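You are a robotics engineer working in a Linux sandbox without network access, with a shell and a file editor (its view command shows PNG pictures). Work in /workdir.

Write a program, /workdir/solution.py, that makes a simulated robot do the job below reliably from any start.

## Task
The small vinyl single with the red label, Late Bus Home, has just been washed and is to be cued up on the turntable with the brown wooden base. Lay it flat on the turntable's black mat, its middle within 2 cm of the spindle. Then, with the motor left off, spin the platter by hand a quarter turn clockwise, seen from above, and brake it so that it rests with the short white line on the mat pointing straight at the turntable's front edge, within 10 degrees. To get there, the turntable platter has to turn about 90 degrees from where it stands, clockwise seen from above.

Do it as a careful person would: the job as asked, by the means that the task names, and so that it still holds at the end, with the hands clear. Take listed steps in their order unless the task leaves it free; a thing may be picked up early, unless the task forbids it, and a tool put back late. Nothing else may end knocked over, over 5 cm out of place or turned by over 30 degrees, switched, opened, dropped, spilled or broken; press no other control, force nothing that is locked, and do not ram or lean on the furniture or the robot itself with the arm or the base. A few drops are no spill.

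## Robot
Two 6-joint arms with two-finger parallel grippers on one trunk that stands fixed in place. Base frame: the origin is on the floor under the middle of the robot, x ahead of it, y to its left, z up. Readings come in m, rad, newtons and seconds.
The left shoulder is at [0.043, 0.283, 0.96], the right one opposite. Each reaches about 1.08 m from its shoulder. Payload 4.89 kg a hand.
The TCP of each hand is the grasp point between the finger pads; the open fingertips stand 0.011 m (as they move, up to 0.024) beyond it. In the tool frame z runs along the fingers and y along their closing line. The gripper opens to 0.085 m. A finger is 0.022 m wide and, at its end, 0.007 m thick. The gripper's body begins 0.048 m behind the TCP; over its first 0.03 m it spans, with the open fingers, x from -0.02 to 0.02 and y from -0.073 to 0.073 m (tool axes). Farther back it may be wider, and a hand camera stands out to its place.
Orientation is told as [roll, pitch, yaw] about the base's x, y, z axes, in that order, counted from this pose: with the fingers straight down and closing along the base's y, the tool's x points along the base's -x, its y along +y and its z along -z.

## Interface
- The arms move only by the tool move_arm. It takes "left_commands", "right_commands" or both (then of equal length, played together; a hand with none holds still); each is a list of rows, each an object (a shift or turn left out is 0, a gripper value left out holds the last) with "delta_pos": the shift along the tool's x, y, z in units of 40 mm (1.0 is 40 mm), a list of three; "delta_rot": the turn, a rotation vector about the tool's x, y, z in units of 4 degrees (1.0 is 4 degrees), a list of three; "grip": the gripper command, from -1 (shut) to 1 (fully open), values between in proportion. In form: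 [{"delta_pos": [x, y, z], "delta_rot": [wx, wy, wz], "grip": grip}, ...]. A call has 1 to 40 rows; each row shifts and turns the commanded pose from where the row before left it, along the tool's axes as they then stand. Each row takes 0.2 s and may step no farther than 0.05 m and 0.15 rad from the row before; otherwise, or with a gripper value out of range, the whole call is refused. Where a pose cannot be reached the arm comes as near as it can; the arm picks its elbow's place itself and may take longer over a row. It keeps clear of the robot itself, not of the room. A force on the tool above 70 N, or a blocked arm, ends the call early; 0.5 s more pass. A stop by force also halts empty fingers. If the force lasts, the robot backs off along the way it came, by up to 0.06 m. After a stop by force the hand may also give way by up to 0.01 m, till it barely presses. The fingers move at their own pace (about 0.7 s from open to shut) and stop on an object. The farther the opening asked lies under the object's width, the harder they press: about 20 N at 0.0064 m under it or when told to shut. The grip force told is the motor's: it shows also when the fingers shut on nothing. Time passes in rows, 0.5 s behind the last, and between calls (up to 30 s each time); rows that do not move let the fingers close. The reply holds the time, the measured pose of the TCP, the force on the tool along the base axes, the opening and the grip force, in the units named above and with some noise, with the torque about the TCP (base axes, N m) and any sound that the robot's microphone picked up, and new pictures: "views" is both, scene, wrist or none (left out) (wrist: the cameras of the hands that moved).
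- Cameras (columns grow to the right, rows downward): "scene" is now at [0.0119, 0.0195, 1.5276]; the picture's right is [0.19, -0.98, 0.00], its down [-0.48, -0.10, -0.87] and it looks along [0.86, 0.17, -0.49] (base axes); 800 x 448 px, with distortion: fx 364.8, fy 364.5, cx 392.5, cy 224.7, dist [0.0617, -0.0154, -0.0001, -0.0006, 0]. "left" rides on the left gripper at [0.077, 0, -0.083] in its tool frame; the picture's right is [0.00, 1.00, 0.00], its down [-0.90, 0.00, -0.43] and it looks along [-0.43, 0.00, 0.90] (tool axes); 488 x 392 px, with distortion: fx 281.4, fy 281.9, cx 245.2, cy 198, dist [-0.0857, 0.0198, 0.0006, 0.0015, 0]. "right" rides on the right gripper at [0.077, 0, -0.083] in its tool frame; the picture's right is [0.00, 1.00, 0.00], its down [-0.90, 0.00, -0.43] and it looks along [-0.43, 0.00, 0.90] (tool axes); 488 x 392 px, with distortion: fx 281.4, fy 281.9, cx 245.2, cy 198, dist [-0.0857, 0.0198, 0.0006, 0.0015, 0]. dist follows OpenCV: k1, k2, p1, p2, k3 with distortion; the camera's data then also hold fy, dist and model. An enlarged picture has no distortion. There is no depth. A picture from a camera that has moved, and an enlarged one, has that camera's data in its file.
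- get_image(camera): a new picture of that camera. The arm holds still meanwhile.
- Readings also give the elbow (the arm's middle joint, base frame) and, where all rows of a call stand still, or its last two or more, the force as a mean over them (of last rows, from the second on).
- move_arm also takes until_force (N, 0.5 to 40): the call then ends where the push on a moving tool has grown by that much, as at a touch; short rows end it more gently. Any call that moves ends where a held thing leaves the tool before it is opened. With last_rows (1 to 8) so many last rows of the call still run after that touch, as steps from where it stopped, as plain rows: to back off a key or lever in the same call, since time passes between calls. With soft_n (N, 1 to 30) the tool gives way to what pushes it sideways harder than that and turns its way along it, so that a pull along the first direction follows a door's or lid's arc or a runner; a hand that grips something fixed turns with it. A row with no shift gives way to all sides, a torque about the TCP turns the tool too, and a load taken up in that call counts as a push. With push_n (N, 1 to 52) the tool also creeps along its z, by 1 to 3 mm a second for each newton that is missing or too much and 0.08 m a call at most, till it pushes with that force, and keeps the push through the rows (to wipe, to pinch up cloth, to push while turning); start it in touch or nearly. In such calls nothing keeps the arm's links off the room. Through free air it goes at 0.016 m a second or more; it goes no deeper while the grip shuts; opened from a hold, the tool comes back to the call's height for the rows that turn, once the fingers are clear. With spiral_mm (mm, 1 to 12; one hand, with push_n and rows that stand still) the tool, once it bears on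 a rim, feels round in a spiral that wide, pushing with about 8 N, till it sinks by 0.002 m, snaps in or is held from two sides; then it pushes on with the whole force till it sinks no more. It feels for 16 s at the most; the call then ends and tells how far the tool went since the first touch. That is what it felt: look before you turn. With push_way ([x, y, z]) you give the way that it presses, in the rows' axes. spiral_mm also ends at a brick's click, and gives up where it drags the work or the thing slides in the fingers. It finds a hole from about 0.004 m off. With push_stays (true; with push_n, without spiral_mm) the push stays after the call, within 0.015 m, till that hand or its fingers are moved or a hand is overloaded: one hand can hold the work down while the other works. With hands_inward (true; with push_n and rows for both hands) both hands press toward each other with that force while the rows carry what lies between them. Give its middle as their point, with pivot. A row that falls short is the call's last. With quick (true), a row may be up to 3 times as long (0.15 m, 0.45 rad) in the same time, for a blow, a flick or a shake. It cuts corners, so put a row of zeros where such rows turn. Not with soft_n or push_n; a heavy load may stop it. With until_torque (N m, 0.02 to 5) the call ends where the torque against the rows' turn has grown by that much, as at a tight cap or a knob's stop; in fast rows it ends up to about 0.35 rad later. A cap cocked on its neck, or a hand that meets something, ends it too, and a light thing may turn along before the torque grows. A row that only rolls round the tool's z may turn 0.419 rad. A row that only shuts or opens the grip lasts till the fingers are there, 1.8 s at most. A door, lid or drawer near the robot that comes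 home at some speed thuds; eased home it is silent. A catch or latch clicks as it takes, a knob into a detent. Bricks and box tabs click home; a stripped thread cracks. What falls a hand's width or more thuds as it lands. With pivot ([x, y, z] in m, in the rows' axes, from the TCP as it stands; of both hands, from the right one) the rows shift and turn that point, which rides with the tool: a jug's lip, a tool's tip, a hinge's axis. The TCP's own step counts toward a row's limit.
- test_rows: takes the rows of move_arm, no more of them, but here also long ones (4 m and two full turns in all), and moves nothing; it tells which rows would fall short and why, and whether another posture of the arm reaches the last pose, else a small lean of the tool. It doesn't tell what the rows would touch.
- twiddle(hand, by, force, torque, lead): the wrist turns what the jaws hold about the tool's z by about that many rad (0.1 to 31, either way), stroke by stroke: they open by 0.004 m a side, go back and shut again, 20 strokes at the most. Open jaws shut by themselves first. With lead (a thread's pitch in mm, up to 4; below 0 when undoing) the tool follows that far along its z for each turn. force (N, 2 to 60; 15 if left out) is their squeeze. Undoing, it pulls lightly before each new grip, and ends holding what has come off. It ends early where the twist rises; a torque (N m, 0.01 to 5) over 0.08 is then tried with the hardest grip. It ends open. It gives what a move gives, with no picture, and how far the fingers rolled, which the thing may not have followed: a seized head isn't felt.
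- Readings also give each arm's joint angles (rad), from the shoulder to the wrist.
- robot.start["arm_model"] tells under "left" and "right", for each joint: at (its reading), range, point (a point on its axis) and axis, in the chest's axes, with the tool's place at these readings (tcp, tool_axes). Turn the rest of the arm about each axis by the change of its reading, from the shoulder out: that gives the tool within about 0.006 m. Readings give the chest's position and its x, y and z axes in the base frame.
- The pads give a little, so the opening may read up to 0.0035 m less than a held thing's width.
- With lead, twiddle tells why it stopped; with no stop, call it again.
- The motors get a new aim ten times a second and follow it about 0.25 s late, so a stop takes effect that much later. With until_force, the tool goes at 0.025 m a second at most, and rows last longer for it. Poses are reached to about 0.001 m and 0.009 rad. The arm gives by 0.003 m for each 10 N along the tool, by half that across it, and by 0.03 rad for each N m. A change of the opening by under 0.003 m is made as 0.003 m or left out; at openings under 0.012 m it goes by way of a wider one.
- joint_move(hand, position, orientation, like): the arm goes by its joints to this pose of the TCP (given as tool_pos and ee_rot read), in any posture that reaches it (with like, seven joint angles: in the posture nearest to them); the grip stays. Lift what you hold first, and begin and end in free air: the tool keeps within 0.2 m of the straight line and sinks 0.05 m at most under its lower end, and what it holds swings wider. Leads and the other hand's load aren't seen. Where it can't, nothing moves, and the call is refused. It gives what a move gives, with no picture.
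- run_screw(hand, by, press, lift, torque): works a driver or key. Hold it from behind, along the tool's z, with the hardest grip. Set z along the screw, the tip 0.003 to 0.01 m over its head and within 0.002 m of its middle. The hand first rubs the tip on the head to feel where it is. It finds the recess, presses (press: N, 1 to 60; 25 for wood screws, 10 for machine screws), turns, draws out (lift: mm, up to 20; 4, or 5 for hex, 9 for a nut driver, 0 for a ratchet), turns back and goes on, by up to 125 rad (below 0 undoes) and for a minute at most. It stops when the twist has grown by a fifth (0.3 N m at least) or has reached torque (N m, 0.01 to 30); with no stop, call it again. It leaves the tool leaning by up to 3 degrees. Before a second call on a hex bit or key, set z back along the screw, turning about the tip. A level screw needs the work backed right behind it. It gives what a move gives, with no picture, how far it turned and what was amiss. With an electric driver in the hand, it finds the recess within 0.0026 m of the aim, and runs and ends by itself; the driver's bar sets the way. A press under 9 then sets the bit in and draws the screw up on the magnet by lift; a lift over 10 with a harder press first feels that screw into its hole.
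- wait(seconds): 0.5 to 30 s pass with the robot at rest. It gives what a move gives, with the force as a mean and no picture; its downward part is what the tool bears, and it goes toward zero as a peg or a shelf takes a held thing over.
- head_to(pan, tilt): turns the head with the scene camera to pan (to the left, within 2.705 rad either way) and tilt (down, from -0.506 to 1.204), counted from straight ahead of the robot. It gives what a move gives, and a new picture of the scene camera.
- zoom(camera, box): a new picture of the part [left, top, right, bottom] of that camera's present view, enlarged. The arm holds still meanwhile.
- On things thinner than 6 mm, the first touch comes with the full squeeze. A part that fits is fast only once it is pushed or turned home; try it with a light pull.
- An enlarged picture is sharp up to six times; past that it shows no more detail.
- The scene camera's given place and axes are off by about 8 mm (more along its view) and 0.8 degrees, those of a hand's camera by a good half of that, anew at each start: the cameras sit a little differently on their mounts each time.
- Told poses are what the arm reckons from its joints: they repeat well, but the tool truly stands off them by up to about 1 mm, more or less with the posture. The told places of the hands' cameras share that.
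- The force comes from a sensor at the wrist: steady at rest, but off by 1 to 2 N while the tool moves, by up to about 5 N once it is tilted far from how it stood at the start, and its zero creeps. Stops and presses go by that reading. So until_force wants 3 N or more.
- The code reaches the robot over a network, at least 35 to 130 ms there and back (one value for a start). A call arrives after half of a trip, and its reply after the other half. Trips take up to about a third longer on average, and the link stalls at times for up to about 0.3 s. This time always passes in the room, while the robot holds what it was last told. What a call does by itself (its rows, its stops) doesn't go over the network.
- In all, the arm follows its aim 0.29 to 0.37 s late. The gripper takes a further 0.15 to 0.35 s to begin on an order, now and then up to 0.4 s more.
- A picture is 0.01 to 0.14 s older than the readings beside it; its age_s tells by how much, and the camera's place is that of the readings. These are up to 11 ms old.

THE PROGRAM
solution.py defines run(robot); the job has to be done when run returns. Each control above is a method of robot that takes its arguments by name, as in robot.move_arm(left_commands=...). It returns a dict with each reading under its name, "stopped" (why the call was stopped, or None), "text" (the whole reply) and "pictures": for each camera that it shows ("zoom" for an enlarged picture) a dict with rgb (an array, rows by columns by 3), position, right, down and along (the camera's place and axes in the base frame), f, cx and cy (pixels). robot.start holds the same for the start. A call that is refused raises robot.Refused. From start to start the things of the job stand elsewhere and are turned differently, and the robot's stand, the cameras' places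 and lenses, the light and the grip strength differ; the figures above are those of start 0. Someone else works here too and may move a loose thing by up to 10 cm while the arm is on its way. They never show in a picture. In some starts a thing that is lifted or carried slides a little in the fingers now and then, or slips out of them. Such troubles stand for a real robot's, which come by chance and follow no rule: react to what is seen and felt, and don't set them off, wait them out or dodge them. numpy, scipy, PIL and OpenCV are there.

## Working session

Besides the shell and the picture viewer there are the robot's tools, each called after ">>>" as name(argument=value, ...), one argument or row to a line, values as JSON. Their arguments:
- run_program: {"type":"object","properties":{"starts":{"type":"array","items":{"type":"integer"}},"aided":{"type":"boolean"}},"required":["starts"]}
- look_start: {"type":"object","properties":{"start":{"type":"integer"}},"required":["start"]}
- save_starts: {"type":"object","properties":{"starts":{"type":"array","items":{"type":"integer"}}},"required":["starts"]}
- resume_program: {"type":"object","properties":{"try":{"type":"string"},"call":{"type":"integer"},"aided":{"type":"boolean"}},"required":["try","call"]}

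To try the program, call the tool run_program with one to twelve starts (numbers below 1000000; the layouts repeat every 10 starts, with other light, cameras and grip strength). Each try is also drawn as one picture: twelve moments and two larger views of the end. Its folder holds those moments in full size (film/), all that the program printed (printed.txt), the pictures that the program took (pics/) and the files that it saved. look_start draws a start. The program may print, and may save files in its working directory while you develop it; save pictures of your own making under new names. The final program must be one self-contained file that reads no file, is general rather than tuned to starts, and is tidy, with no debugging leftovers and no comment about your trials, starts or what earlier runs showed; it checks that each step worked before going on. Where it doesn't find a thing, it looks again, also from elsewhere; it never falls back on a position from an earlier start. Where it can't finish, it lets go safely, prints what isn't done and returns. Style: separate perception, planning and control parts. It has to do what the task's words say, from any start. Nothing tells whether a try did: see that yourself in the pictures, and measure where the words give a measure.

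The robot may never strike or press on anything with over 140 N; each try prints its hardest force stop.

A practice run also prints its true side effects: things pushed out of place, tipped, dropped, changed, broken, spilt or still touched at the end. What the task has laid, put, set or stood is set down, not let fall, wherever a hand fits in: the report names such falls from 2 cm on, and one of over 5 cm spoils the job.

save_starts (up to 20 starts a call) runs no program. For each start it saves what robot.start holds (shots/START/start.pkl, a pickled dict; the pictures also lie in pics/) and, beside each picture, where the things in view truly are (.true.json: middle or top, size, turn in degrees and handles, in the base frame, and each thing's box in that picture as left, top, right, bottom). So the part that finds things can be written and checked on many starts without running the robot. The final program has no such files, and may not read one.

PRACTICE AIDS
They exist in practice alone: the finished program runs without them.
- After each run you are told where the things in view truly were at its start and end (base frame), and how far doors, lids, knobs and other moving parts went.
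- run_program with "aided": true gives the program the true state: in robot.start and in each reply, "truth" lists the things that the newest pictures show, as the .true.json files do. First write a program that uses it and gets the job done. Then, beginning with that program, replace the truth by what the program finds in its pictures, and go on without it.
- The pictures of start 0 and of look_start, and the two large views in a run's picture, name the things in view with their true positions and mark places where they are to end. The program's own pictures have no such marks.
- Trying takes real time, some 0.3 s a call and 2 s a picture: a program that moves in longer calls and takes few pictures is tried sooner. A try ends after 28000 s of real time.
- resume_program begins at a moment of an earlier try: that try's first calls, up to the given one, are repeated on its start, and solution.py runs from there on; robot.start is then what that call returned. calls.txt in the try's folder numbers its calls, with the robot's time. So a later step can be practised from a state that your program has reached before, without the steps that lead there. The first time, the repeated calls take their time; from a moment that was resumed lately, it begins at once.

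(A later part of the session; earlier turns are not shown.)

>>> run_program(
  starts=[200,204,206,208,209],
  aided=true,
)

```text
start 200: the program ran to its end; ended at 88 s after 55 calls; force stops 0; side effects: none; picture: runs/011_start200/film.png
truly, at the start (base frame, m): vinyl single middle [0.8, 0.22, 0.933], turned -180.0 degrees; turntable mat top [0.81, -0.18, 0.914], turned -90.0 degrees; turntable platter middle [0.81, -0.18, 0.906], turned to 0.0 degrees (shut 0.0, open 360.0); washer vacuum switch middle [0.675, 0.25, 0.922], turned to -7.0 degrees (shut -7.0, open 7.0); fluid pump button middle [0.678, 0.19, 0.923], slid to -0.0 (shut 0.0, open 0.008); washer motor switch middle [0.675, 0.31, 0.922], turned to -7.0 degrees (shut -7.0, open 7.0); duplicator rewind button middle [0.689, 0.41, 0.898], slid to -0.0 (shut 0.0, open 0.003); velvet lip middle [0.768, 0.085, 0.937], slid to -0.0 (shut 0.0, open 0.003); washer platter middle [0.8, 0.22, 0.926], turned to 0.0 degrees (shut 0.0, open 360.0); turntable motor switch middle [0.675, -0.04, 0.902], turned to -7.0 degrees (shut -7.0, open 7.0); copy start button middle [0.689, 0.445, 0.898], slid to -0.0 (shut 0.0, open 0.003); turntable speed switch middle [0.675, -0.32, 0.902], turned to -7.0 degrees (shut -7.0, open 7.0); suction wand middle [0.819, 0.085, 0.947], turned to 0.0 degrees (shut 0.0, open 72.0); record washer middle [0.78, 0.19, 0.905], turned -90.0 degrees
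truly, at the end (base frame, m): vinyl single middle [0.809, -0.182, 0.915], turned 91.0 degrees; turntable mat top [0.81, -0.18, 0.914], turned -180.0 degrees; turntable platter middle [0.81, -0.18, 0.906], turned to 89.8 degrees (shut 0.0, open 360.0); record level knob middle [0.698, -0.545, 0.967], turned to 135.0 degrees (shut 0.0, open 270.0); copy start button middle [0.689, 0.445, 0.898], slid to -0.0 (shut 0.0, open 0.003); duplicator rewind button middle [0.689, 0.41, 0.898], slid to -0.0 (shut 0.0, open 0.003); tape machine rewind button middle [0.7, -0.665, 0.962], slid to -0.0 (shut 0.0, open 0.003); washer motor switch middle [0.675, 0.31, 0.922], turned to -7.0 degrees (shut -7.0, open 7.0); turntable speed switch middle [0.675, -0.32, 0.902], turned to -7.0 degrees (shut -7.0, open 7.0); duplicator power switch middle [0.687, 0.625, 0.9], turned to -7.0 degrees (shut -7.0, open 7.0); tape machine fast forward button middle [0.7, -0.711, 0.962], slid to -0.0 (shut 0.0, open 0.003); washer vacuum switch middle [0.675, 0.25, 0.922], turned to -7.0 degrees (shut -7.0, open 7.0); tape machine play button middle [0.7, -0.757, 0.962], slid to -0.0 (shut 0.0, open 0.003)
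truly, parts that move: turntable platter turns from 0 (shut) to 360 (open) degrees: 0 at the start, 0 to 90 on the way, 89.8 at the end; washer vacuum switch turns from -7 (shut) to 7 (open) degrees: -7 at the start, -7 to -7 on the way, -7 at the end; fluid pump button slides from 0 (shut) to 8 (open) mm: -0 at the start, -0 to -0 on the way, -0 at the end; washer motor switch turns from -7 (shut) to 7 (open) degrees: -7 at the start, -7 to -7 on the way, -7 at the end; duplicator rewind button slides from 0 (shut) to 3 (open) mm: -0 at the start, -0 to -0 on the way, -0 at the end; velvet lip slides from 0 (shut) to 3 (open) mm: -0 at the start, -0 to -0 on the way, -0 at the end; washer platter turns from 0 (shut) to 360 (open) degrees: 0 at the start, 0 to 0.1 on the way, 0.1 at the end; turntable motor switch turns from -7 (shut) to 7 (open) degrees: -7 at the start, -7 to -7 on the way, -7 at the end
FAULT None
Done: the single lies on the mat and the white line points at the front.

start 204: the program ran to its end; ended at 183 s after 135 calls; force stops 0; side effects: single red doesn't lie flat; picture: runs/011_start204/film.png
truly, at the start (base frame, m): vinyl single middle [0.8, 0.22, 0.933], turned 180.0 degrees; turntable mat top [0.81, -0.18, 0.914], turned -90.0 degrees; turntable platter middle [0.81, -0.18, 0.906], turned to 0.0 degrees (shut 0.0, open 360.0); washer vacuum switch middle [0.675, 0.25, 0.922], turned to -7.0 degrees (shut -7.0, open 7.0); fluid pump button middle [0.678, 0.19, 0.923], slid to -0.0 (shut 0.0, open 0.008); washer motor switch middle [0.675, 0.31, 0.922], turned to -7.0 degrees (shut -7.0, open 7.0); turntable speed switch middle [0.675, -0.32, 0.902], turned to -7.0 degrees (shut -7.0, open 7.0); duplicator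 rewind button middle [0.689, 0.41, 0.898], slid to -0.0 (shut 0.0, open 0.003); turntable motor switch middle [0.675, -0.04, 0.902], turned to -7.0 degrees (shut -7.0, open 7.0); velvet lip middle [0.768, 0.085, 0.937], slid to -0.0 (shut 0.0, open 0.003); washer platter middle [0.8, 0.22, 0.926], turned to 0.0 degrees (shut 0.0, open 360.0); copy start button middle [0.689, 0.445, 0.898], slid to -0.0 (shut 0.0, open 0.003); record level knob middle [0.698, -0.545, 0.967], turned to 135.0 degrees (shut 0.0, open 270.0); suction wand middle [0.819, 0.085, 0.947], turned to 0.0 degrees (shut 0.0, open 72.0); record washer middle [0.78, 0.19, 0.905], turned -90.0 degrees; tone arm middle [0.84, -0.38, 0.948], turned to 9.0 degrees (shut 0.0, open 9.0)
truly, at the end (base frame, m): vinyl single middle [0.807, -0.041, 0.913], turned 179.0 degrees; turntable mat top [0.81, -0.18, 0.914], turned -90.0 degrees; turntable platter middle [0.81, -0.18, 0.906], turned to -0.1 degrees (shut 0.0, open 360.0); record level knob middle [0.698, -0.545, 0.967], turned to 135.0 degrees (shut 0.0, open 270.0); copy start button middle [0.689, 0.445, 0.898], slid to -0.0 (shut 0.0, open 0.003); duplicator rewind button middle [0.689, 0.41, 0.898], slid to -0.0 (shut 0.0, open 0.003); tape machine rewind button middle [0.7, -0.665, 0.962], slid to -0.0 (shut 0.0, open 0.003); washer motor switch middle [0.675, 0.31, 0.922], turned to -7.0 degrees (shut -7.0, open 7.0); turntable speed switch middle [0.675, -0.32, 0.902], turned to -7.0 degrees (shut -7.0, open 7.0); duplicator power switch middle [0.687, 0.625, 0.9], turned to -7.0 degrees (shut -7.0, open 7.0); tape machine fast forward button middle [0.7, -0.711, 0.962], slid to -0.0 (shut 0.0, open 0.003); washer vacuum switch middle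 [0.675, 0.25, 0.922], turned to -7.0 degrees (shut -7.0, open 7.0); tape machine play button middle [0.7, -0.757, 0.962], slid to -0.0 (shut 0.0, open 0.003)
truly, parts that move: turntable platter turns from 0 (shut) to 360 (open) degrees: 0 at the start, -0.1 to 0 on the way, -0.1 at the end; washer vacuum switch turns from -7 (shut) to 7 (open) degrees: -7 at the start, -7 to -7 on the way, -7 at the end; fluid pump button slides from 0 (shut) to 8 (open) mm: -0 at the start, -0 to -0 on the way, -0 at the end; washer motor switch turns from -7 (shut) to 7 (open) degrees: -7 at the start, -7 to -7 on the way, -7 at the end; turntable speed switch turns from -7 (shut) to 7 (open) degrees: -7 at the start, -7 to -7 on the way, -7 at the end; duplicator rewind button slides from 0 (shut) to 3 (open) mm: -0 at the start, -0 to -0 on the way, -0 at the end; turntable motor switch turns from -7 (shut) to 7 (open) degrees: -7 at the start, -7 to -7 on the way, -7 at the end; velvet lip slides from 0 (shut) to 3 (open) mm: -0 at the start, -0 to -0 on the way, -0 at the end
FAULT ('drop', 0.75)
Setback: forced drop.
Setback: there is no room to get a finger under the single.
Setback: there is no room to get a finger under the single.
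Setback: there is no room to get a finger under the single.
Setback: there is no room to get a finger under the single.
Setback: there is no room to get a finger under the single.
Setback: there is no room to get a finger under the single.
Setback: there is no room to get a finger under the single.
Not done: the single is not laid on the mat, and the platter is not turned.

start 206: the program ran to its end; ended at 104 s after 68 calls; force stops 0; side effects: none; picture: runs/011_start206/film.png
truly, at the start (base frame, m): vinyl single middle [0.8, 0.22, 0.933], turned 180.0 degrees; turntable mat top [0.81, -0.18, 0.914], turned -90.0 degrees; turntable platter middle [0.81, -0.18, 0.906], turned to 0.0 degrees (shut 0.0, open 360.0); fluid pump button middle [0.678, 0.19, 0.923], slid to -0.0 (shut 0.0, open 0.008); washer vacuum switch middle [0.675, 0.25, 0.922], turned to -7.0 degrees (shut -7.0, open 7.0); washer motor switch middle [0.675, 0.31, 0.922], turned to -7.0 degrees (shut -7.0, open 7.0); turntable motor switch middle [0.675, -0.04, 0.902], turned to -7.0 degrees (shut -7.0, open 7.0); turntable speed switch middle [0.675, -0.32, 0.902], turned to -7.0 degrees (shut -7.0, open 7.0); velvet lip middle [0.768, 0.085, 0.937], slid to -0.0 (shut 0.0, open 0.003); washer platter middle [0.8, 0.22, 0.926], turned to 0.0 degrees (shut 0.0, open 360.0); suction wand middle [0.819, 0.085, 0.947], turned to 0.0 degrees (shut 0.0, open 72.0); duplicator rewind button middle [0.689, 0.41, 0.898], slid to -0.0 (shut 0.0, open 0.003); record washer middle [0.78, 0.19, 0.905], turned -90.0 degrees; copy start button middle [0.689, 0.445, 0.898], slid to -0.0 (shut 0.0, open 0.003); tone arm middle [0.84, -0.38, 0.948], turned to 9.0 degrees (shut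 0.0, open 9.0)
truly, at the end (base frame, m): vinyl single middle [0.808, -0.18, 0.915], turned 91.0 degrees; turntable mat top [0.81, -0.18, 0.914], turned 179.0 degrees; turntable platter middle [0.81, -0.18, 0.906], turned to 91.2 degrees (shut 0.0, open 360.0); record level knob middle [0.698, -0.545, 0.967], turned to 135.0 degrees (shut 0.0, open 270.0); copy start button middle [0.689, 0.445, 0.898], slid to -0.0 (shut 0.0, open 0.003); tape machine rewind button middle [0.7, -0.665, 0.962], slid to -0.0 (shut 0.0, open 0.003); duplicator rewind button middle [0.689, 0.41, 0.898], slid to -0.0 (shut 0.0, open 0.003); washer motor switch middle [0.675, 0.31, 0.922], turned to -7.0 degrees (shut -7.0, open 7.0); turntable speed switch middle [0.675, -0.32, 0.902], turned to -7.0 degrees (shut -7.0, open 7.0); duplicator power switch middle [0.687, 0.625, 0.9], turned to -7.0 degrees (shut -7.0, open 7.0); tape machine fast forward button middle [0.7, -0.711, 0.962], slid to -0.0 (shut 0.0, open 0.003); washer vacuum switch middle [0.675, 0.25, 0.922], turned to -7.0 degrees (shut -7.0, open 7.0); tape machine play button middle [0.7, -0.757, 0.962], slid to -0.0 (shut 0.0, open 0.003)
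truly, parts that move: turntable platter turns from 0 (shut) to 360 (open) degrees: 0 at the start, 0 to 91.5 on the way, 91.2 at the end; fluid pump button slides from 0 (shut) to 8 (open) mm: -0 at the start, -0 to -0 on the way, -0 at the end; washer vacuum switch turns from -7 (shut) to 7 (open) degrees: -7 at the start, -7 to -7 on the way, -7 at the end; washer motor switch turns from -7 (shut) to 7 (open) degrees: -7 at the start, -7 to -7 on the way, -7 at the end; turntable motor switch turns from -7 (shut) to 7 (open) degrees: -7 at the start, -7 to -7 on the way, -7 at the end; turntable speed switch turns from -7 (shut) to 7 (open) degrees: -7 at the start, -7 to -7 on the way, -7 at the end; velvet lip slides from 0 (shut) to 3 (open) mm: -0 at the start, -0 to -0 on the way, -0 at the end; washer platter turns from 0 (shut) to 360 (open) degrees: 0 at the start, 0 to 0 on the way, 0 at the end
FAULT ('drop', 2)
Setback: forced drop.
Done: the single lies on the mat and the white line points at the front.

start 208: the program ran to its end; ended at 151 s after 106 calls; force stops 0; side effects: none; picture: runs/011_start208/film.png
truly, at the start (base frame, m): vinyl single middle [0.85, 0.17, 0.933], turned 180.0 degrees; turntable mat top [0.86, -0.23, 0.914], turned -90.0 degrees; turntable platter middle [0.86, -0.23, 0.906], turned to 0.0 degrees (shut 0.0, open 360.0); turntable speed switch middle [0.725, -0.37, 0.902], turned to -7.0 degrees (shut -7.0, open 7.0); turntable motor switch middle [0.725, -0.09, 0.902], turned to -7.0 degrees (shut -7.0, open 7.0); fluid pump button middle [0.728, 0.14, 0.923], slid to -0.0 (shut 0.0, open 0.008); washer vacuum switch middle [0.725, 0.2, 0.922], turned to -7.0 degrees (shut -7.0, open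 7.0); washer motor switch middle [0.725, 0.26, 0.922], turned to -7.0 degrees (shut -7.0, open 7.0); record level knob middle [0.748, -0.595, 0.967], turned to 135.0 degrees (shut 0.0, open 270.0); tone arm middle [0.89, -0.43, 0.948], turned to 9.0 degrees (shut 0.0, open 9.0)
truly, at the end (base frame, m): vinyl single middle [0.858, -0.231, 0.915], turned 47.0 degrees; turntable mat top [0.86, -0.23, 0.914], turned 180.0 degrees; turntable platter middle [0.86, -0.23, 0.906], turned to 90.4 degrees (shut 0.0, open 360.0); record level knob middle [0.748, -0.595, 0.967], turned to 135.0 degrees (shut 0.0, open 270.0); turntable speed switch middle [0.725, -0.37, 0.902], turned to -7.0 degrees (shut -7.0, open 7.0); duplicator power switch middle [0.737, 0.575, 0.9], turned to -7.0 degrees (shut -7.0, open 7.0); copy start button middle [0.739, 0.395, 0.898], slid to -0.0 (shut 0.0, open 0.003); duplicator rewind button middle [0.739, 0.36, 0.898], slid to -0.0 (shut 0.0, open 0.003); tape machine rewind button middle [0.75, -0.715, 0.962], slid to -0.0 (shut 0.0, open 0.003)
truly, parts that move: turntable platter turns from 0 (shut) to 360 (open) degrees: 0 at the start, 0 to 90.8 on the way, 90.4 at the end; turntable speed switch turns from -7 (shut) to 7 (open) degrees: -7 at the start, -7 to -7 on the way, -7 at the end; turntable motor switch turns from -7 (shut) to 7 (open) degrees: -7 at the start, -7 to -7 on the way, -7 at the end; fluid pump button slides from 0 (shut) to 8 (open) mm: -0 at the start, -0 to -0 on the way, -0 at the end; washer vacuum switch turns from -7 (shut) to 7 (open) degrees: -7 at the start, -7 to -7 on the way, -7 at the end; washer motor switch turns from -7 (shut) to 7 (open) degrees: -7 at the start, -7 to -7 on the way, -7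 at the end; record level knob turns from 0 (shut) to 270 (open) degrees: 135 at the start, 135 to 135 on the way, 135 at the end; tone arm turns from 0 (shut) to 9 (open) degrees: 9 at the start, 9 to 9 on the way, 9 at the end
FAULT ('mislay', (0.02, 0.02))
Setback: the single does not lie flat round the spindle.
Setback: the single is not seen to lie along the fingers.
Done: the single lies on the mat and the white line points at the front.

start 209: the program ran to its end; ended at 137 s after 89 calls; force stops 0; side effects: none; picture: runs/011_start209/film.png
truly, at the start (base frame, m): vinyl single middle [0.85, 0.17, 0.933], turned 180.0 degrees; turntable mat top [0.86, -0.23, 0.914], turned -90.0 degrees; turntable platter middle [0.86, -0.23, 0.906], turned to 0.0 degrees (shut 0.0, open 360.0); turntable speed switch middle [0.725, -0.37, 0.902], turned to -7.0 degrees (shut -7.0, open 7.0); turntable motor switch middle [0.725, -0.09, 0.902], turned to -7.0 degrees (shut -7.0, open 7.0); washer motor switch middle [0.725, 0.26, 0.922], turned to -7.0 degrees (shut -7.0, open 7.0); washer vacuum switch middle [0.725, 0.2, 0.922], turned to -7.0 degrees (shut -7.0, open 7.0); fluid pump button middle [0.728, 0.14, 0.923], slid to -0.0 (shut 0.0, open 0.008); duplicator rewind button middle [0.739, 0.36, 0.898], slid to -0.0 (shut 0.0, open 0.003); copy start button middle [0.739, 0.395, 0.898], slid to -0.0 (shut 0.0, open 0.003); tone arm middle [0.89, -0.43, 0.948], turned to 9.0 degrees (shut 0.0, open 9.0); record level knob middle [0.748, -0.595, 0.967], turned to 135.0 degrees (shut 0.0, open 270.0); reel tape machine left meter needle middle [0.805, -0.587, 0.962], turned to -0.0 degrees (shut 0.0, open 80.0); washer platter middle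 [0.85, 0.17, 0.926], turned to 0.0 degrees (shut 0.0, open 360.0); velvet lip middle [0.818, 0.035, 0.937], slid to -0.0 (shut 0.0, open 0.003)
truly, at the end (base frame, m): vinyl single middle [0.86, -0.231, 0.915], turned 91.0 degrees; turntable mat top [0.86, -0.23, 0.914], turned -180.0 degrees; turntable platter middle [0.86, -0.23, 0.906], turned to 89.6 degrees (shut 0.0, open 360.0); record level knob middle [0.748, -0.595, 0.967], turned to 135.0 degrees (shut 0.0, open 270.0); turntable speed switch middle [0.725, -0.37, 0.902], turned to -7.0 degrees (shut -7.0, open 7.0); duplicator power switch middle [0.737, 0.575, 0.9], turned to -7.0 degrees (shut -7.0, open 7.0); copy start button middle [0.739, 0.395, 0.898], slid to -0.0 (shut 0.0, open 0.003); duplicator rewind button middle [0.739, 0.36, 0.898], slid to -0.0 (shut 0.0, open 0.003); tape machine rewind button middle [0.75, -0.715, 0.962], slid to -0.0 (shut 0.0, open 0.003)
truly, parts that move: turntable platter turns from 0 (shut) to 360 (open) degrees: 0 at the start, 0 to 89.9 on the way, 89.6 at the end; turntable speed switch turns from -7 (shut) to 7 (open) degrees: -7 at the start, -7 to -7 on the way, -7 at the end; turntable motor switch turns from -7 (shut) to 7 (open) degrees: -7 at the start, -7 to -7 on the way, -7 at the end; washer motor switch turns from -7 (shut) to 7 (open) degrees: -7 at the start, -7 to -7 on the way, -7 at the end; washer vacuum switch turns from -7 (shut) to 7 (open) degrees: -7 at the start, -7 to -7 on the way, -7 at the end; fluid pump button slides from 0 (shut) to 8 (open) mm: -0 at the start, -0 to -0 on the way, -0 at the end; duplicator rewind button slides from 0 (shut) to 3 (open) mm: -0 at the start, -0 to -0 on the way, -0 at the end; copy start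 button slides from 0 (shut) to 3 (open) mm: -0 at the start, -0 to -0 on the way, -0 at the end
FAULT ('drop', -1)
Setback: forced drop.
Done: the single lies on the mat and the white line points at the front.
```

```bash
cd /workdir && ls && ls dev src runs | head -100 && cat dev/build.sh dev/mk.sh && wc -l src/*
```

```text
__pycache__
dev
pics
runs
shots
solution.py
src
start0
dev:
build.sh
cam.py
dbg1.py
dbg2.py
dbg3.py
dbg4.py
dbg5.py
e1.py
e2.py
e3.py
e4.py
e5.py
gf.py
inject.py
k2.py
kin.py
lib.py
lib2.py
mk.sh
mont.py
tp.py
tp2.py
tplan.py
tplan2.py
v1_solution.py

runs:
002_start1
003_start0
004_start0
005_start0
006_start0
006_start1
006_start2
006_start7
006_start8
006_start9
007_start10
007_start11
007_start17
007_start18
007_start19
007_start20
007_start3
007_start4
007_start5
007_start6
008_start100
008_start101
008_start108
009_start102
009_start103
009_start104
009_start105
009_start106
009_start107
009_start109
009_start110
009_start111
009_start112
009_start113
009_start114
010_start200
010_start201
010_start202
010_start203
010_start204
010_start205
010_start206
010_start207
010_start208
011_start200
011_start204
011_start206
011_start208
011_start209

src:
0_head.py
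1_perception.py
2_planning.py
3_control.py
#!/bin/sh
cd /workdir && cat src/0_head.py src/1_perception.py src/2_planning.py src/3_control.py "$@" > solution.py && python3 -c "import solution"
#!/bin/sh
cd /workdir && printf '\nFAULT_TABLE = %s\n' "$1" > /tmp/ft.py && sed -i "s#^FAULTS = .*#FAULTS = FAULT_TABLE#" dev/inject.py && cat src/0_head.py src/1_perception.py src/2_planning.py src/3_control.py /tmp/ft.py dev/inject.py > solution.py && python3 -m py_compile solution.py
  125 src/0_head.py
  295 src/1_perception.py
  292 src/2_planning.py
  420 src/3_control.py
 1132 total
```

```bash
cd /workdir && cat src/0_head.py src/1_perception.py
```

```text
"""Cue up the washed single: lay it over the turntable's spindle, then turn the platter.

The left hand pinches the single by its overhanging rim, sets its far edge on the mat
and lowers the near edge on one finger.  The right hand then leads the platter round
with a fingertip on the mat and holds it still.

Parts: geometry, perception, planning, control.  Units are m, rad and N.
"""
from contextlib import suppress
from dataclasses import dataclass

import cv2
import numpy as np
from scipy.optimize import least_squares
from scipy.spatial.transform import Rotation

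# Sizes of the things.
DISC_RADIUS = 0.0875
DISC_THICKNESS = 0.002
LABEL_RADIUS = 0.046
HOLE_RADIUS = 0.019
MAT_RADIUS = 0.130
MAT_THICKNESS = 0.002
PLATTER_RADIUS = 0.135
PLATTER_HEIGHT = 0.018
LINE_RADII = (0.105, 0.119)

# Sizes of the gripper.
FULL_OPENING = 0.085
TIP = 0.024                 # nearly shut fingertips stand this far beyond the TCP
FINGER_WIDTH = 0.022
HAND_CAMERA = np.array([0.077, 0.0, -0.083])


# ======================================================================================
# Geometry
# ======================================================================================

UP = np.array([0.0, 0.0, 1.0])
FINGERS_DOWN = np.diag([-1.0, 1.0, -1.0])
deg = np.radians


def unit(v):
    return v / np.linalg.norm(v, axis=-1, keepdims=True)


def heading(angle):
    """Level unit vector(s) at this angle, counted anticlockwise from the base's x."""
    angle = np.asarray(angle, float)
    return np.stack([np.cos(angle), np.sin(angle), np.zeros_like(angle)], axis=-1)


def bearing(v):
    return float(np.arctan2(v[1], v[0]))


def wrap(angle):
    return (angle + np.pi) % (2 * np.pi) - np.pi


def rotation(vector):
    return cv2.Rodrigues(np.asarray(vector, float))[0]


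def rotation_between(a, b):
    """Rotation vector that takes the axes a to the axes b, in a's own frame."""
    return Rotation.from_matrix(a.T @ b).as_rotvec()


def tool_axes(along, closing):
    """Tool axes with the fingers along one direction, closing about along another."""
    z = unit(along)
    y = unit(closing - z * (closing @ z))
    return np.column_stack([np.cross(y, z), y, z])


def dipped(along, normal, dip):
    """Tool axes that dip by this angle into a plane, the +y finger being the lower one."""
    return tool_axes(np.cos(dip) * along - np.sin(dip) * normal, -normal)


@dataclass
class Pose:
    """The TCP's position and the tool's axes (columns)."""
    position: np.ndarray
    axes: np.ndarray

    def shifted(self, by):
        return Pose(self.position + by, self.axes)


def steps_along(start, goals, step, turn):
    """Poses from start (left out) through the goals, at most step and turn apart."""
    poses = []
    for goal in goals:
        shift, twist = goal.position - start.position, rotation_between(start.axes, goal.axes)
        count = int(np.ceil(max(np.linalg.norm(shift) / step, np.linalg.norm(twist) / turn, 1)))
        poses += [Pose(start.position + share * shift, start.axes @ rotation(share * twist))
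                  for share in np.arange(1, count + 1) / count]
        start = goal
    return poses


@dataclass
class Circle:
    """A circle in space: a label's top face or the mat's, with its upward normal."""
    centre: np.ndarray
    normal: np.ndarray

    @property
    def tilt(self):
        return float(np.arccos(np.clip(self.normal[2], -1.0, 1.0)))

    def spoke(self, angle):
        """Unit vector(s) in the plane that point along this heading, seen from above."""
        level = heading(angle)
        return unit(level - np.multiply.outer(level @ self.normal / self.normal[2], UP))

    def spokes(self, count):
        first = self.spoke(0.0)
        angles = np.arange(count)[:, None] * 2 * np.pi / count
        return np.cos(angles) * first + np.sin(angles) * np.cross(self.normal, first)


# ======================================================================================
# Perception
# ======================================================================================

EDGE_POINTS = 120
MOUNT_SPREAD = {"scene": (0.008, deg(0.8)), "left": (0.005, deg(0.5))}


class View:
    """A picture and its camera.  mounts holds each camera's measured mounting error."""

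    def __init__(self, picture, camera, mounts):
        self.camera, self.mounts = camera, mounts
        self.rgb = np.asarray(picture["rgb"], np.float32)
        self.told_position = np.asarray(picture["position"], float)
        self.told_axes = np.array([picture[k] for k in ("right", "down", "along")], float)
        self.f = float(picture["f"])
        self.matrix = np.array([[self.f, 0, picture["cx"]],
                                [0, picture.get("fy", self.f), picture["cy"]], [0, 0, 1.0]])
        self.dist = np.asarray(picture.get("dist", np.zeros(5)), float)

    def place(self, mount=None):
        """The camera's position and axes (rows: right, down, along)."""
        mount = self.mounts[self.camera] if mount is None else mount
        return (self.told_position + mount[:3] @ self.told_axes,
                rotation(mount[3:]) @ self.told_axes)

    def project(self, points):
        position, axes = self.place()
        local = (np.asarray(points) - position) @ axes.T
        flat = np.clip(local[..., :2] / np.maximum(local[..., 2:], 1e-3), -1.6, 1.6)
        x, y = flat[..., 0], flat[..., 1]
        k1, k2, p1, p2, k3 = self.dist
        r2 = x * x + y * y
        radial = 1 + r2 * (k1 + r2 * (k2 + r2 * k3))
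        bent = np.stack([x * radial + 2 * p1 * x * y + p2 * (r2 + 2 * x * x),
                         y * radial + p1 * (r2 + 2 * y * y) + 2 * p2 * x * y], axis=-1)
        return bent * np.diag(self.matrix)[:2] + self.matrix[:2, 2]

    def rays(self, pixels):
        """Directions of these pixels in the camera's own axes."""
        flat = cv2.undistortPoints(np.asarray(pixels, float).reshape(-1, 1, 2),
                                   self.matrix, self.dist).reshape(-1, 2)
        return np.column_stack([flat, np.ones(len(flat))])

    def shows(self, pixels):
        height, width = self.rgb.shape[:2]
        return np.all((pixels >= 0) & (pixels <= [width - 1, height - 1]), axis=-1)

    def onto_plane(self, point, origin, normal):
        """Slide a point along its line of sight into a plane that it is known to lie in."""
        position = self.place()[0]
        sight = point - position
        return position + sight * ((origin - position) @ normal) / (sight @ normal)

    def log_grey(self):
        return np.log(cv2.GaussianBlur(self.rgb.mean(axis=2), (0, 0), 0.6) + 8)


def sample(image, pixels):
    pixels = pixels.astype(np.float32)
    return cv2.remap(image, pixels[..., 0], pixels[..., 1], cv2.INTER_LINEAR,
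                     borderMode=cv2.BORDER_REPLICATE)


@dataclass
class Outline:
    """Edge points of a circle, as found in one view."""
    view: View
    rays: np.ndarray
    scale: np.ndarray       # pixels that each point moves per m of radius
    sunk: np.ndarray        # how far each point lies under the circle's plane

    def misfit(self, circle, radius, mount=None):
        """How many pixels each point lies outside that circle."""
        position, axes = self.view.place(mount)
        rays = self.rays @ axes
        reach = ((circle.centre - position) @ circle.normal - self.sunk) / (rays @ circle.normal)
        offset = position + rays * reach[:, None] - circle.centre
        return (np.linalg.norm(offset, axis=1) - radius) * self.scale

    def support(self, circle, radius):
        """Share of the whole circle that the edge points bear out."""
        return np.sum(np.abs(self.misfit(circle, radius)) < 1.0) / EDGE_POINTS


def trace(view, circle, radius, span, image, accept, sunk=0.0):
    """Look across a circle's expected outline for the place where image steps down.

    span is the half-width of the search in pixels; accept judges the colours just inside
    and just outside; the half that faces the camera is taken to lie sunk lower.
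    """
    spokes = circle.spokes(EDGE_POINTS)
    depth = np.where(spokes @ (view.place()[0] - circle.centre) > radius, sunk, 0.0)
    points = circle.centre + radius * spokes - depth[:, None] * circle.normal
    pixels = view.project(points)
    tangent = unit(np.roll(pixels, -1, axis=0) - np.roll(pixels, 1, axis=0))
    across = tangent[:, ::-1] * [1, -1]
    scale = np.sum((view.project(points + 0.001 * spokes) - pixels) * across, axis=1) / 0.001
    across *= np.sign(scale)[:, None]

    steps = np.arange(-span - 3, span + 3.01, 0.25)
    profile = sample(image, pixels[:, None] + steps[None, :, None] * across[:, None])
    fall = profile[:, 8:-16] - profile[:, 16:-8]
    near = np.argmax(fall, axis=1)[:, None] + 12 + np.arange(-7, 8)
    window = np.take_along_axis(profile, near, axis=1)
    slope = np.maximum(window[:, :-1] - window[:, 1:], 0) ** 2 + 1e-9
    offset = np.sum(slope * (steps[near[:, :-1]] + 0.125), axis=1) / slope.sum(axis=1)

    edge = pixels + offset[:, None] * across
    inner, outer = (sample(view.rgb, (edge + side * across)[None])[0] for side in (-2.5, 1.5))
    good = accept(inner, outer) & view.shows(edge)
    if good.sum() < EDGE_POINTS / 4:
        return None
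    return Outline(view, view.rays(edge[good]), np.abs(scale[good]), depth[good])


def is_red(rgb):
    red, green, blue = np.moveaxis(rgb, -1, 0)
    strong = (red > 22) & (np.maximum(green, blue) < 0.56 * red)
    return strong & (green - blue < 0.24 * (red - blue))


def trace_label(view, label, span):
    def red_on_black(inner, outer):
        return is_red(inner) & (outer[:, 0] < 0.7 * inner[:, 0])
    redness = cv2.GaussianBlur(view.rgb[..., 0] - view.rgb[..., 1], (0, 0), 0.6)
    return trace(view, label, LABEL_RADIUS, span, redness, red_on_black)


def trace_mat(view, mat, span):
    def light_outside(inner, outer):
        return outer.mean(axis=1) > 1.25 * inner.mean(axis=1) + 3
    darkness = -cv2.GaussianBlur(view.rgb.mean(axis=2), (0, 0), 0.6)
    return trace(view, mat, MAT_RADIUS, span, darkness, light_outside, MAT_THICKNESS)


def fit_circle(outlines, guess, radius):
    """The circle of this radius that fits the outlines best."""
    def circle(x):
        return Circle(guess.centre + x[:3], unit(guess.normal + [*x[3:], 0]))

    def misfit(x):
        return np.concatenate([o.misfit(circle(x), radius) for o in outlines])

    return circle(least_squares(misfit, np.zeros(5), x_scale=[0.001] * 3 + [0.02] * 2,
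                                loss="cauchy", f_scale=0.6, max_nfev=60).x)


def settle(view, guess, radius, tracer, spans):
    """Trace and fit in turn.  Gives (circle, outline), or None if the edge is not there."""
    for span in spans:
        outline = tracer(view, guess, span)
        if outline is None:
            return None
        guess = fit_circle([outline], guess, radius)
    return (guess, outline) if outline.support(guess, radius) > 0.5 else None


def looks_like_single(view, label):
    """A red ring with a hole, amid black vinyl."""
    radii = np.array([0.010, 0.028, 0.040, 0.056, 0.072])[:, None, None]
    colours = sample(view.rgb, view.project(label.centre + radii * label.spokes(60)))
    red = is_red(colours)
    black = colours[3:, :, 0] < 0.6 * np.median(colours[1:3, :, 0])
    return red[0].mean() < 0.7 and red[1:3].mean() > 0.5 and (black & ~red[3:]).mean() > 0.6


def find_label(view):
    """The red label of the single as (circle, outline), or None."""
    mask = is_red(cv2.GaussianBlur(view.rgb, (0, 0), 0.7)).astype(np.uint8)
    mask = cv2.morphologyEx(mask, cv2.MORPH_CLOSE, np.ones((3, 3), np.uint8))
    contours = cv2.findContours(mask, cv2.RETR_EXTERNAL, cv2.CHAIN_APPROX_NONE)[0]
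    position, axes = view.place()
    for contour in sorted(contours, key=cv2.contourArea, reverse=True)[:25]:
        hull = cv2.convexHull(contour).reshape(-1, 2)
        if len(hull) < 8 or cv2.contourArea(contour) < 100:
            continue
        rays = unit(view.rays(hull) @ axes)
        first, second = np.unravel_index(np.argmin(rays @ rays.T), (len(rays),) * 2)
        distance = 2 * LABEL_RADIUS / np.linalg.norm(rays[first] - rays[second])
        if distance > 2.0:
            continue
        guess = Circle(position + distance * unit(rays[first] + rays[second]), UP)
        scale = np.full(len(hull), view.f / distance)
        rough = Outline(view, view.rays(hull), scale, np.zeros(len(hull)))
        guess = fit_circle([rough], guess, LABEL_RADIUS)
        if guess.normal[2] < 0.3 or not looks_like_single(view, guess):
            continue
        found = settle(view, guess, LABEL_RADIUS, trace_label, (3, 2))
        if found:
            return found
    return None


def find_mat(view, near, within):
    """The mat in its light ring, sought so far round a point: (circle, outline) or None."""
    cell = 0.0025
    ticks = np.arange(-within - 0.16, within + 0.16, cell)
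    grid = near + np.stack(np.meshgrid(ticks, ticks, [0.0], indexing="ij"), axis=-1)[:, :, 0]
    pixels = view.project(grid)
    plan = sample(view.log_grey(), pixels)
    ridges = cv2.morphologyEx(plan, cv2.MORPH_TOPHAT, np.ones((7, 7), np.uint8))
    ridges = (np.minimum(ridges, 0.4) * view.shows(pixels)).astype(np.float32)

    ring = (MAT_RADIUS + PLATTER_RADIUS) / 2
    distance = np.hypot(*np.meshgrid(*[np.arange(-70, 71) * cell] * 2))
    best = (0.0, near, 1.0)
    for size in np.arange(0.88, 1.121, 0.015):
        on, inside = (np.exp(-0.5 * ((distance - size * r) / 0.003) ** 2)
                      for r in (ring, ring - 0.018))
        score = cv2.filter2D(ridges, -1, on / on.sum() - inside / inside.sum(),
                             borderType=cv2.BORDER_CONSTANT)
        peak = np.unravel_index(np.argmax(score), score.shape)
        if score[peak] > best[0]:
            best = (score[peak], grid[peak], size)
    score, centre, size = best
    if score < 0.1:
        return None
    position = view.place()[0]
    guess = Circle(position + (centre - position) / size, UP)
    span = max(2.0, 0.004 * view.f / np.linalg.norm(guess.centre - position))
    found = settle(view, guess, MAT_RADIUS, trace_mat, (span, 2, 1.5))
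    return found if found and found[0].tilt < deg(6) else None


def calibrate(label, label_outlines, mat, mat_outlines):
    """Fit both circles and the cameras' mounting errors to all views together.

    Gives the label, the mat, the mounts and the worst view's typical misfit in pixels.
    """
    cameras = list(MOUNT_SPREAD)
    spread = np.concatenate([np.repeat(MOUNT_SPREAD[c], 3) for c in cameras])

    def unpack(x):
        return (Circle(label.centre + x[:3], unit(label.normal + [*x[3:5], 0])),
                Circle(mat.centre + x[5:8], UP), dict(zip(cameras, x[8:].reshape(-1, 6))))

    def misfits(x):
        new_label, new_mat, mounts = unpack(x)
        return ([o.misfit(new_label, LABEL_RADIUS, mounts[o.view.camera]) for o in label_outlines]
                + [o.misfit(new_mat, MAT_RADIUS, mounts[o.view.camera]) for o in mat_outlines])

    def cost(x):
        softened = [np.arcsinh(m) * np.sqrt(60 / len(m)) for m in misfits(x)]
        return np.concatenate(softened + [x[8:] / spread])

    scale = np.concatenate([[0.001] * 3, [0.02] * 2, [0.001] * 3, spread / 5])
    x = least_squares(cost, np.zeros(len(scale)), x_scale=scale, max_nfev=100).x
    return (*unpack(x), max(np.median(np.abs(m)) for m in misfits(x)))


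def hold_of(view, label, pose):
    """The held single's middle in the tool frame, or None if it does not lie along the pads."""
    middle = label.centre - DISC_THICKNESS / 2 * label.normal
    in_plane = view.onto_plane(middle, pose.position, pose.axes[:, 1])
    if np.linalg.norm(in_plane - middle) > 0.02 or -label.normal @ pose.axes[:, 1] < np.cos(deg(3)):
        return None
    return pose.axes.T @ (in_plane - pose.position)


def find_front(view, mat):
    """Heading of the turntable's front: where its dark deck meets the wooden base."""
    smooth = cv2.GaussianBlur(view.rgb, (0, 0), 0.8)
    brown = (smooth[..., 0] - smooth[..., 2]) / (smooth.sum(axis=2) + 30)
    deck = mat.centre - PLATTER_HEIGHT * UP
    outward = np.arange(0.14, 0.20, 0.001)[:, None, None]
    sideways = np.arange(-0.13, 0.131, 0.004)[None, :, None]

    def contrast(angle):
        points = deck + outward * heading(angle) + sideways * heading(angle + np.pi / 2)
        strip = sample(brown, view.project(points))
        return np.max(np.mean(strip[3:] - strip[:-3], axis=1))

    angles = bearing(-mat.centre) + deg(np.arange(-44, 44, 0.25))
    contrasts = np.array([contrast(a) for a in angles])
    return float(angles[np.argmax(contrasts)]) if contrasts.max() > 0.05 else None


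def find_line(view, mat):
    """Heading of the short white line on the mat, or None."""
    angles = deg(np.arange(0, 360, 0.25))
    radii = np.linspace(*LINE_RADII, 8)[:, None, None]
    pixels = view.project(mat.centre + radii * heading(angles))
    polar = sample(view.log_grey(), pixels)
    beside = np.maximum(np.roll(polar, 16, axis=1), np.roll(polar, -16, axis=1))
    contrast = np.quantile((polar - beside) * view.shows(pixels), 0.25, axis=0)
    peak = np.argmax(contrast)
    if contrast[peak] < 0.5:
        return None
    offsets = wrap(angles - angles[peak])
    weights = np.maximum(contrast - contrast[peak] / 2, 0) * (np.abs(offsets) < deg(4))
    return float(angles[peak] + weights @ offsets / weights.sum())
```

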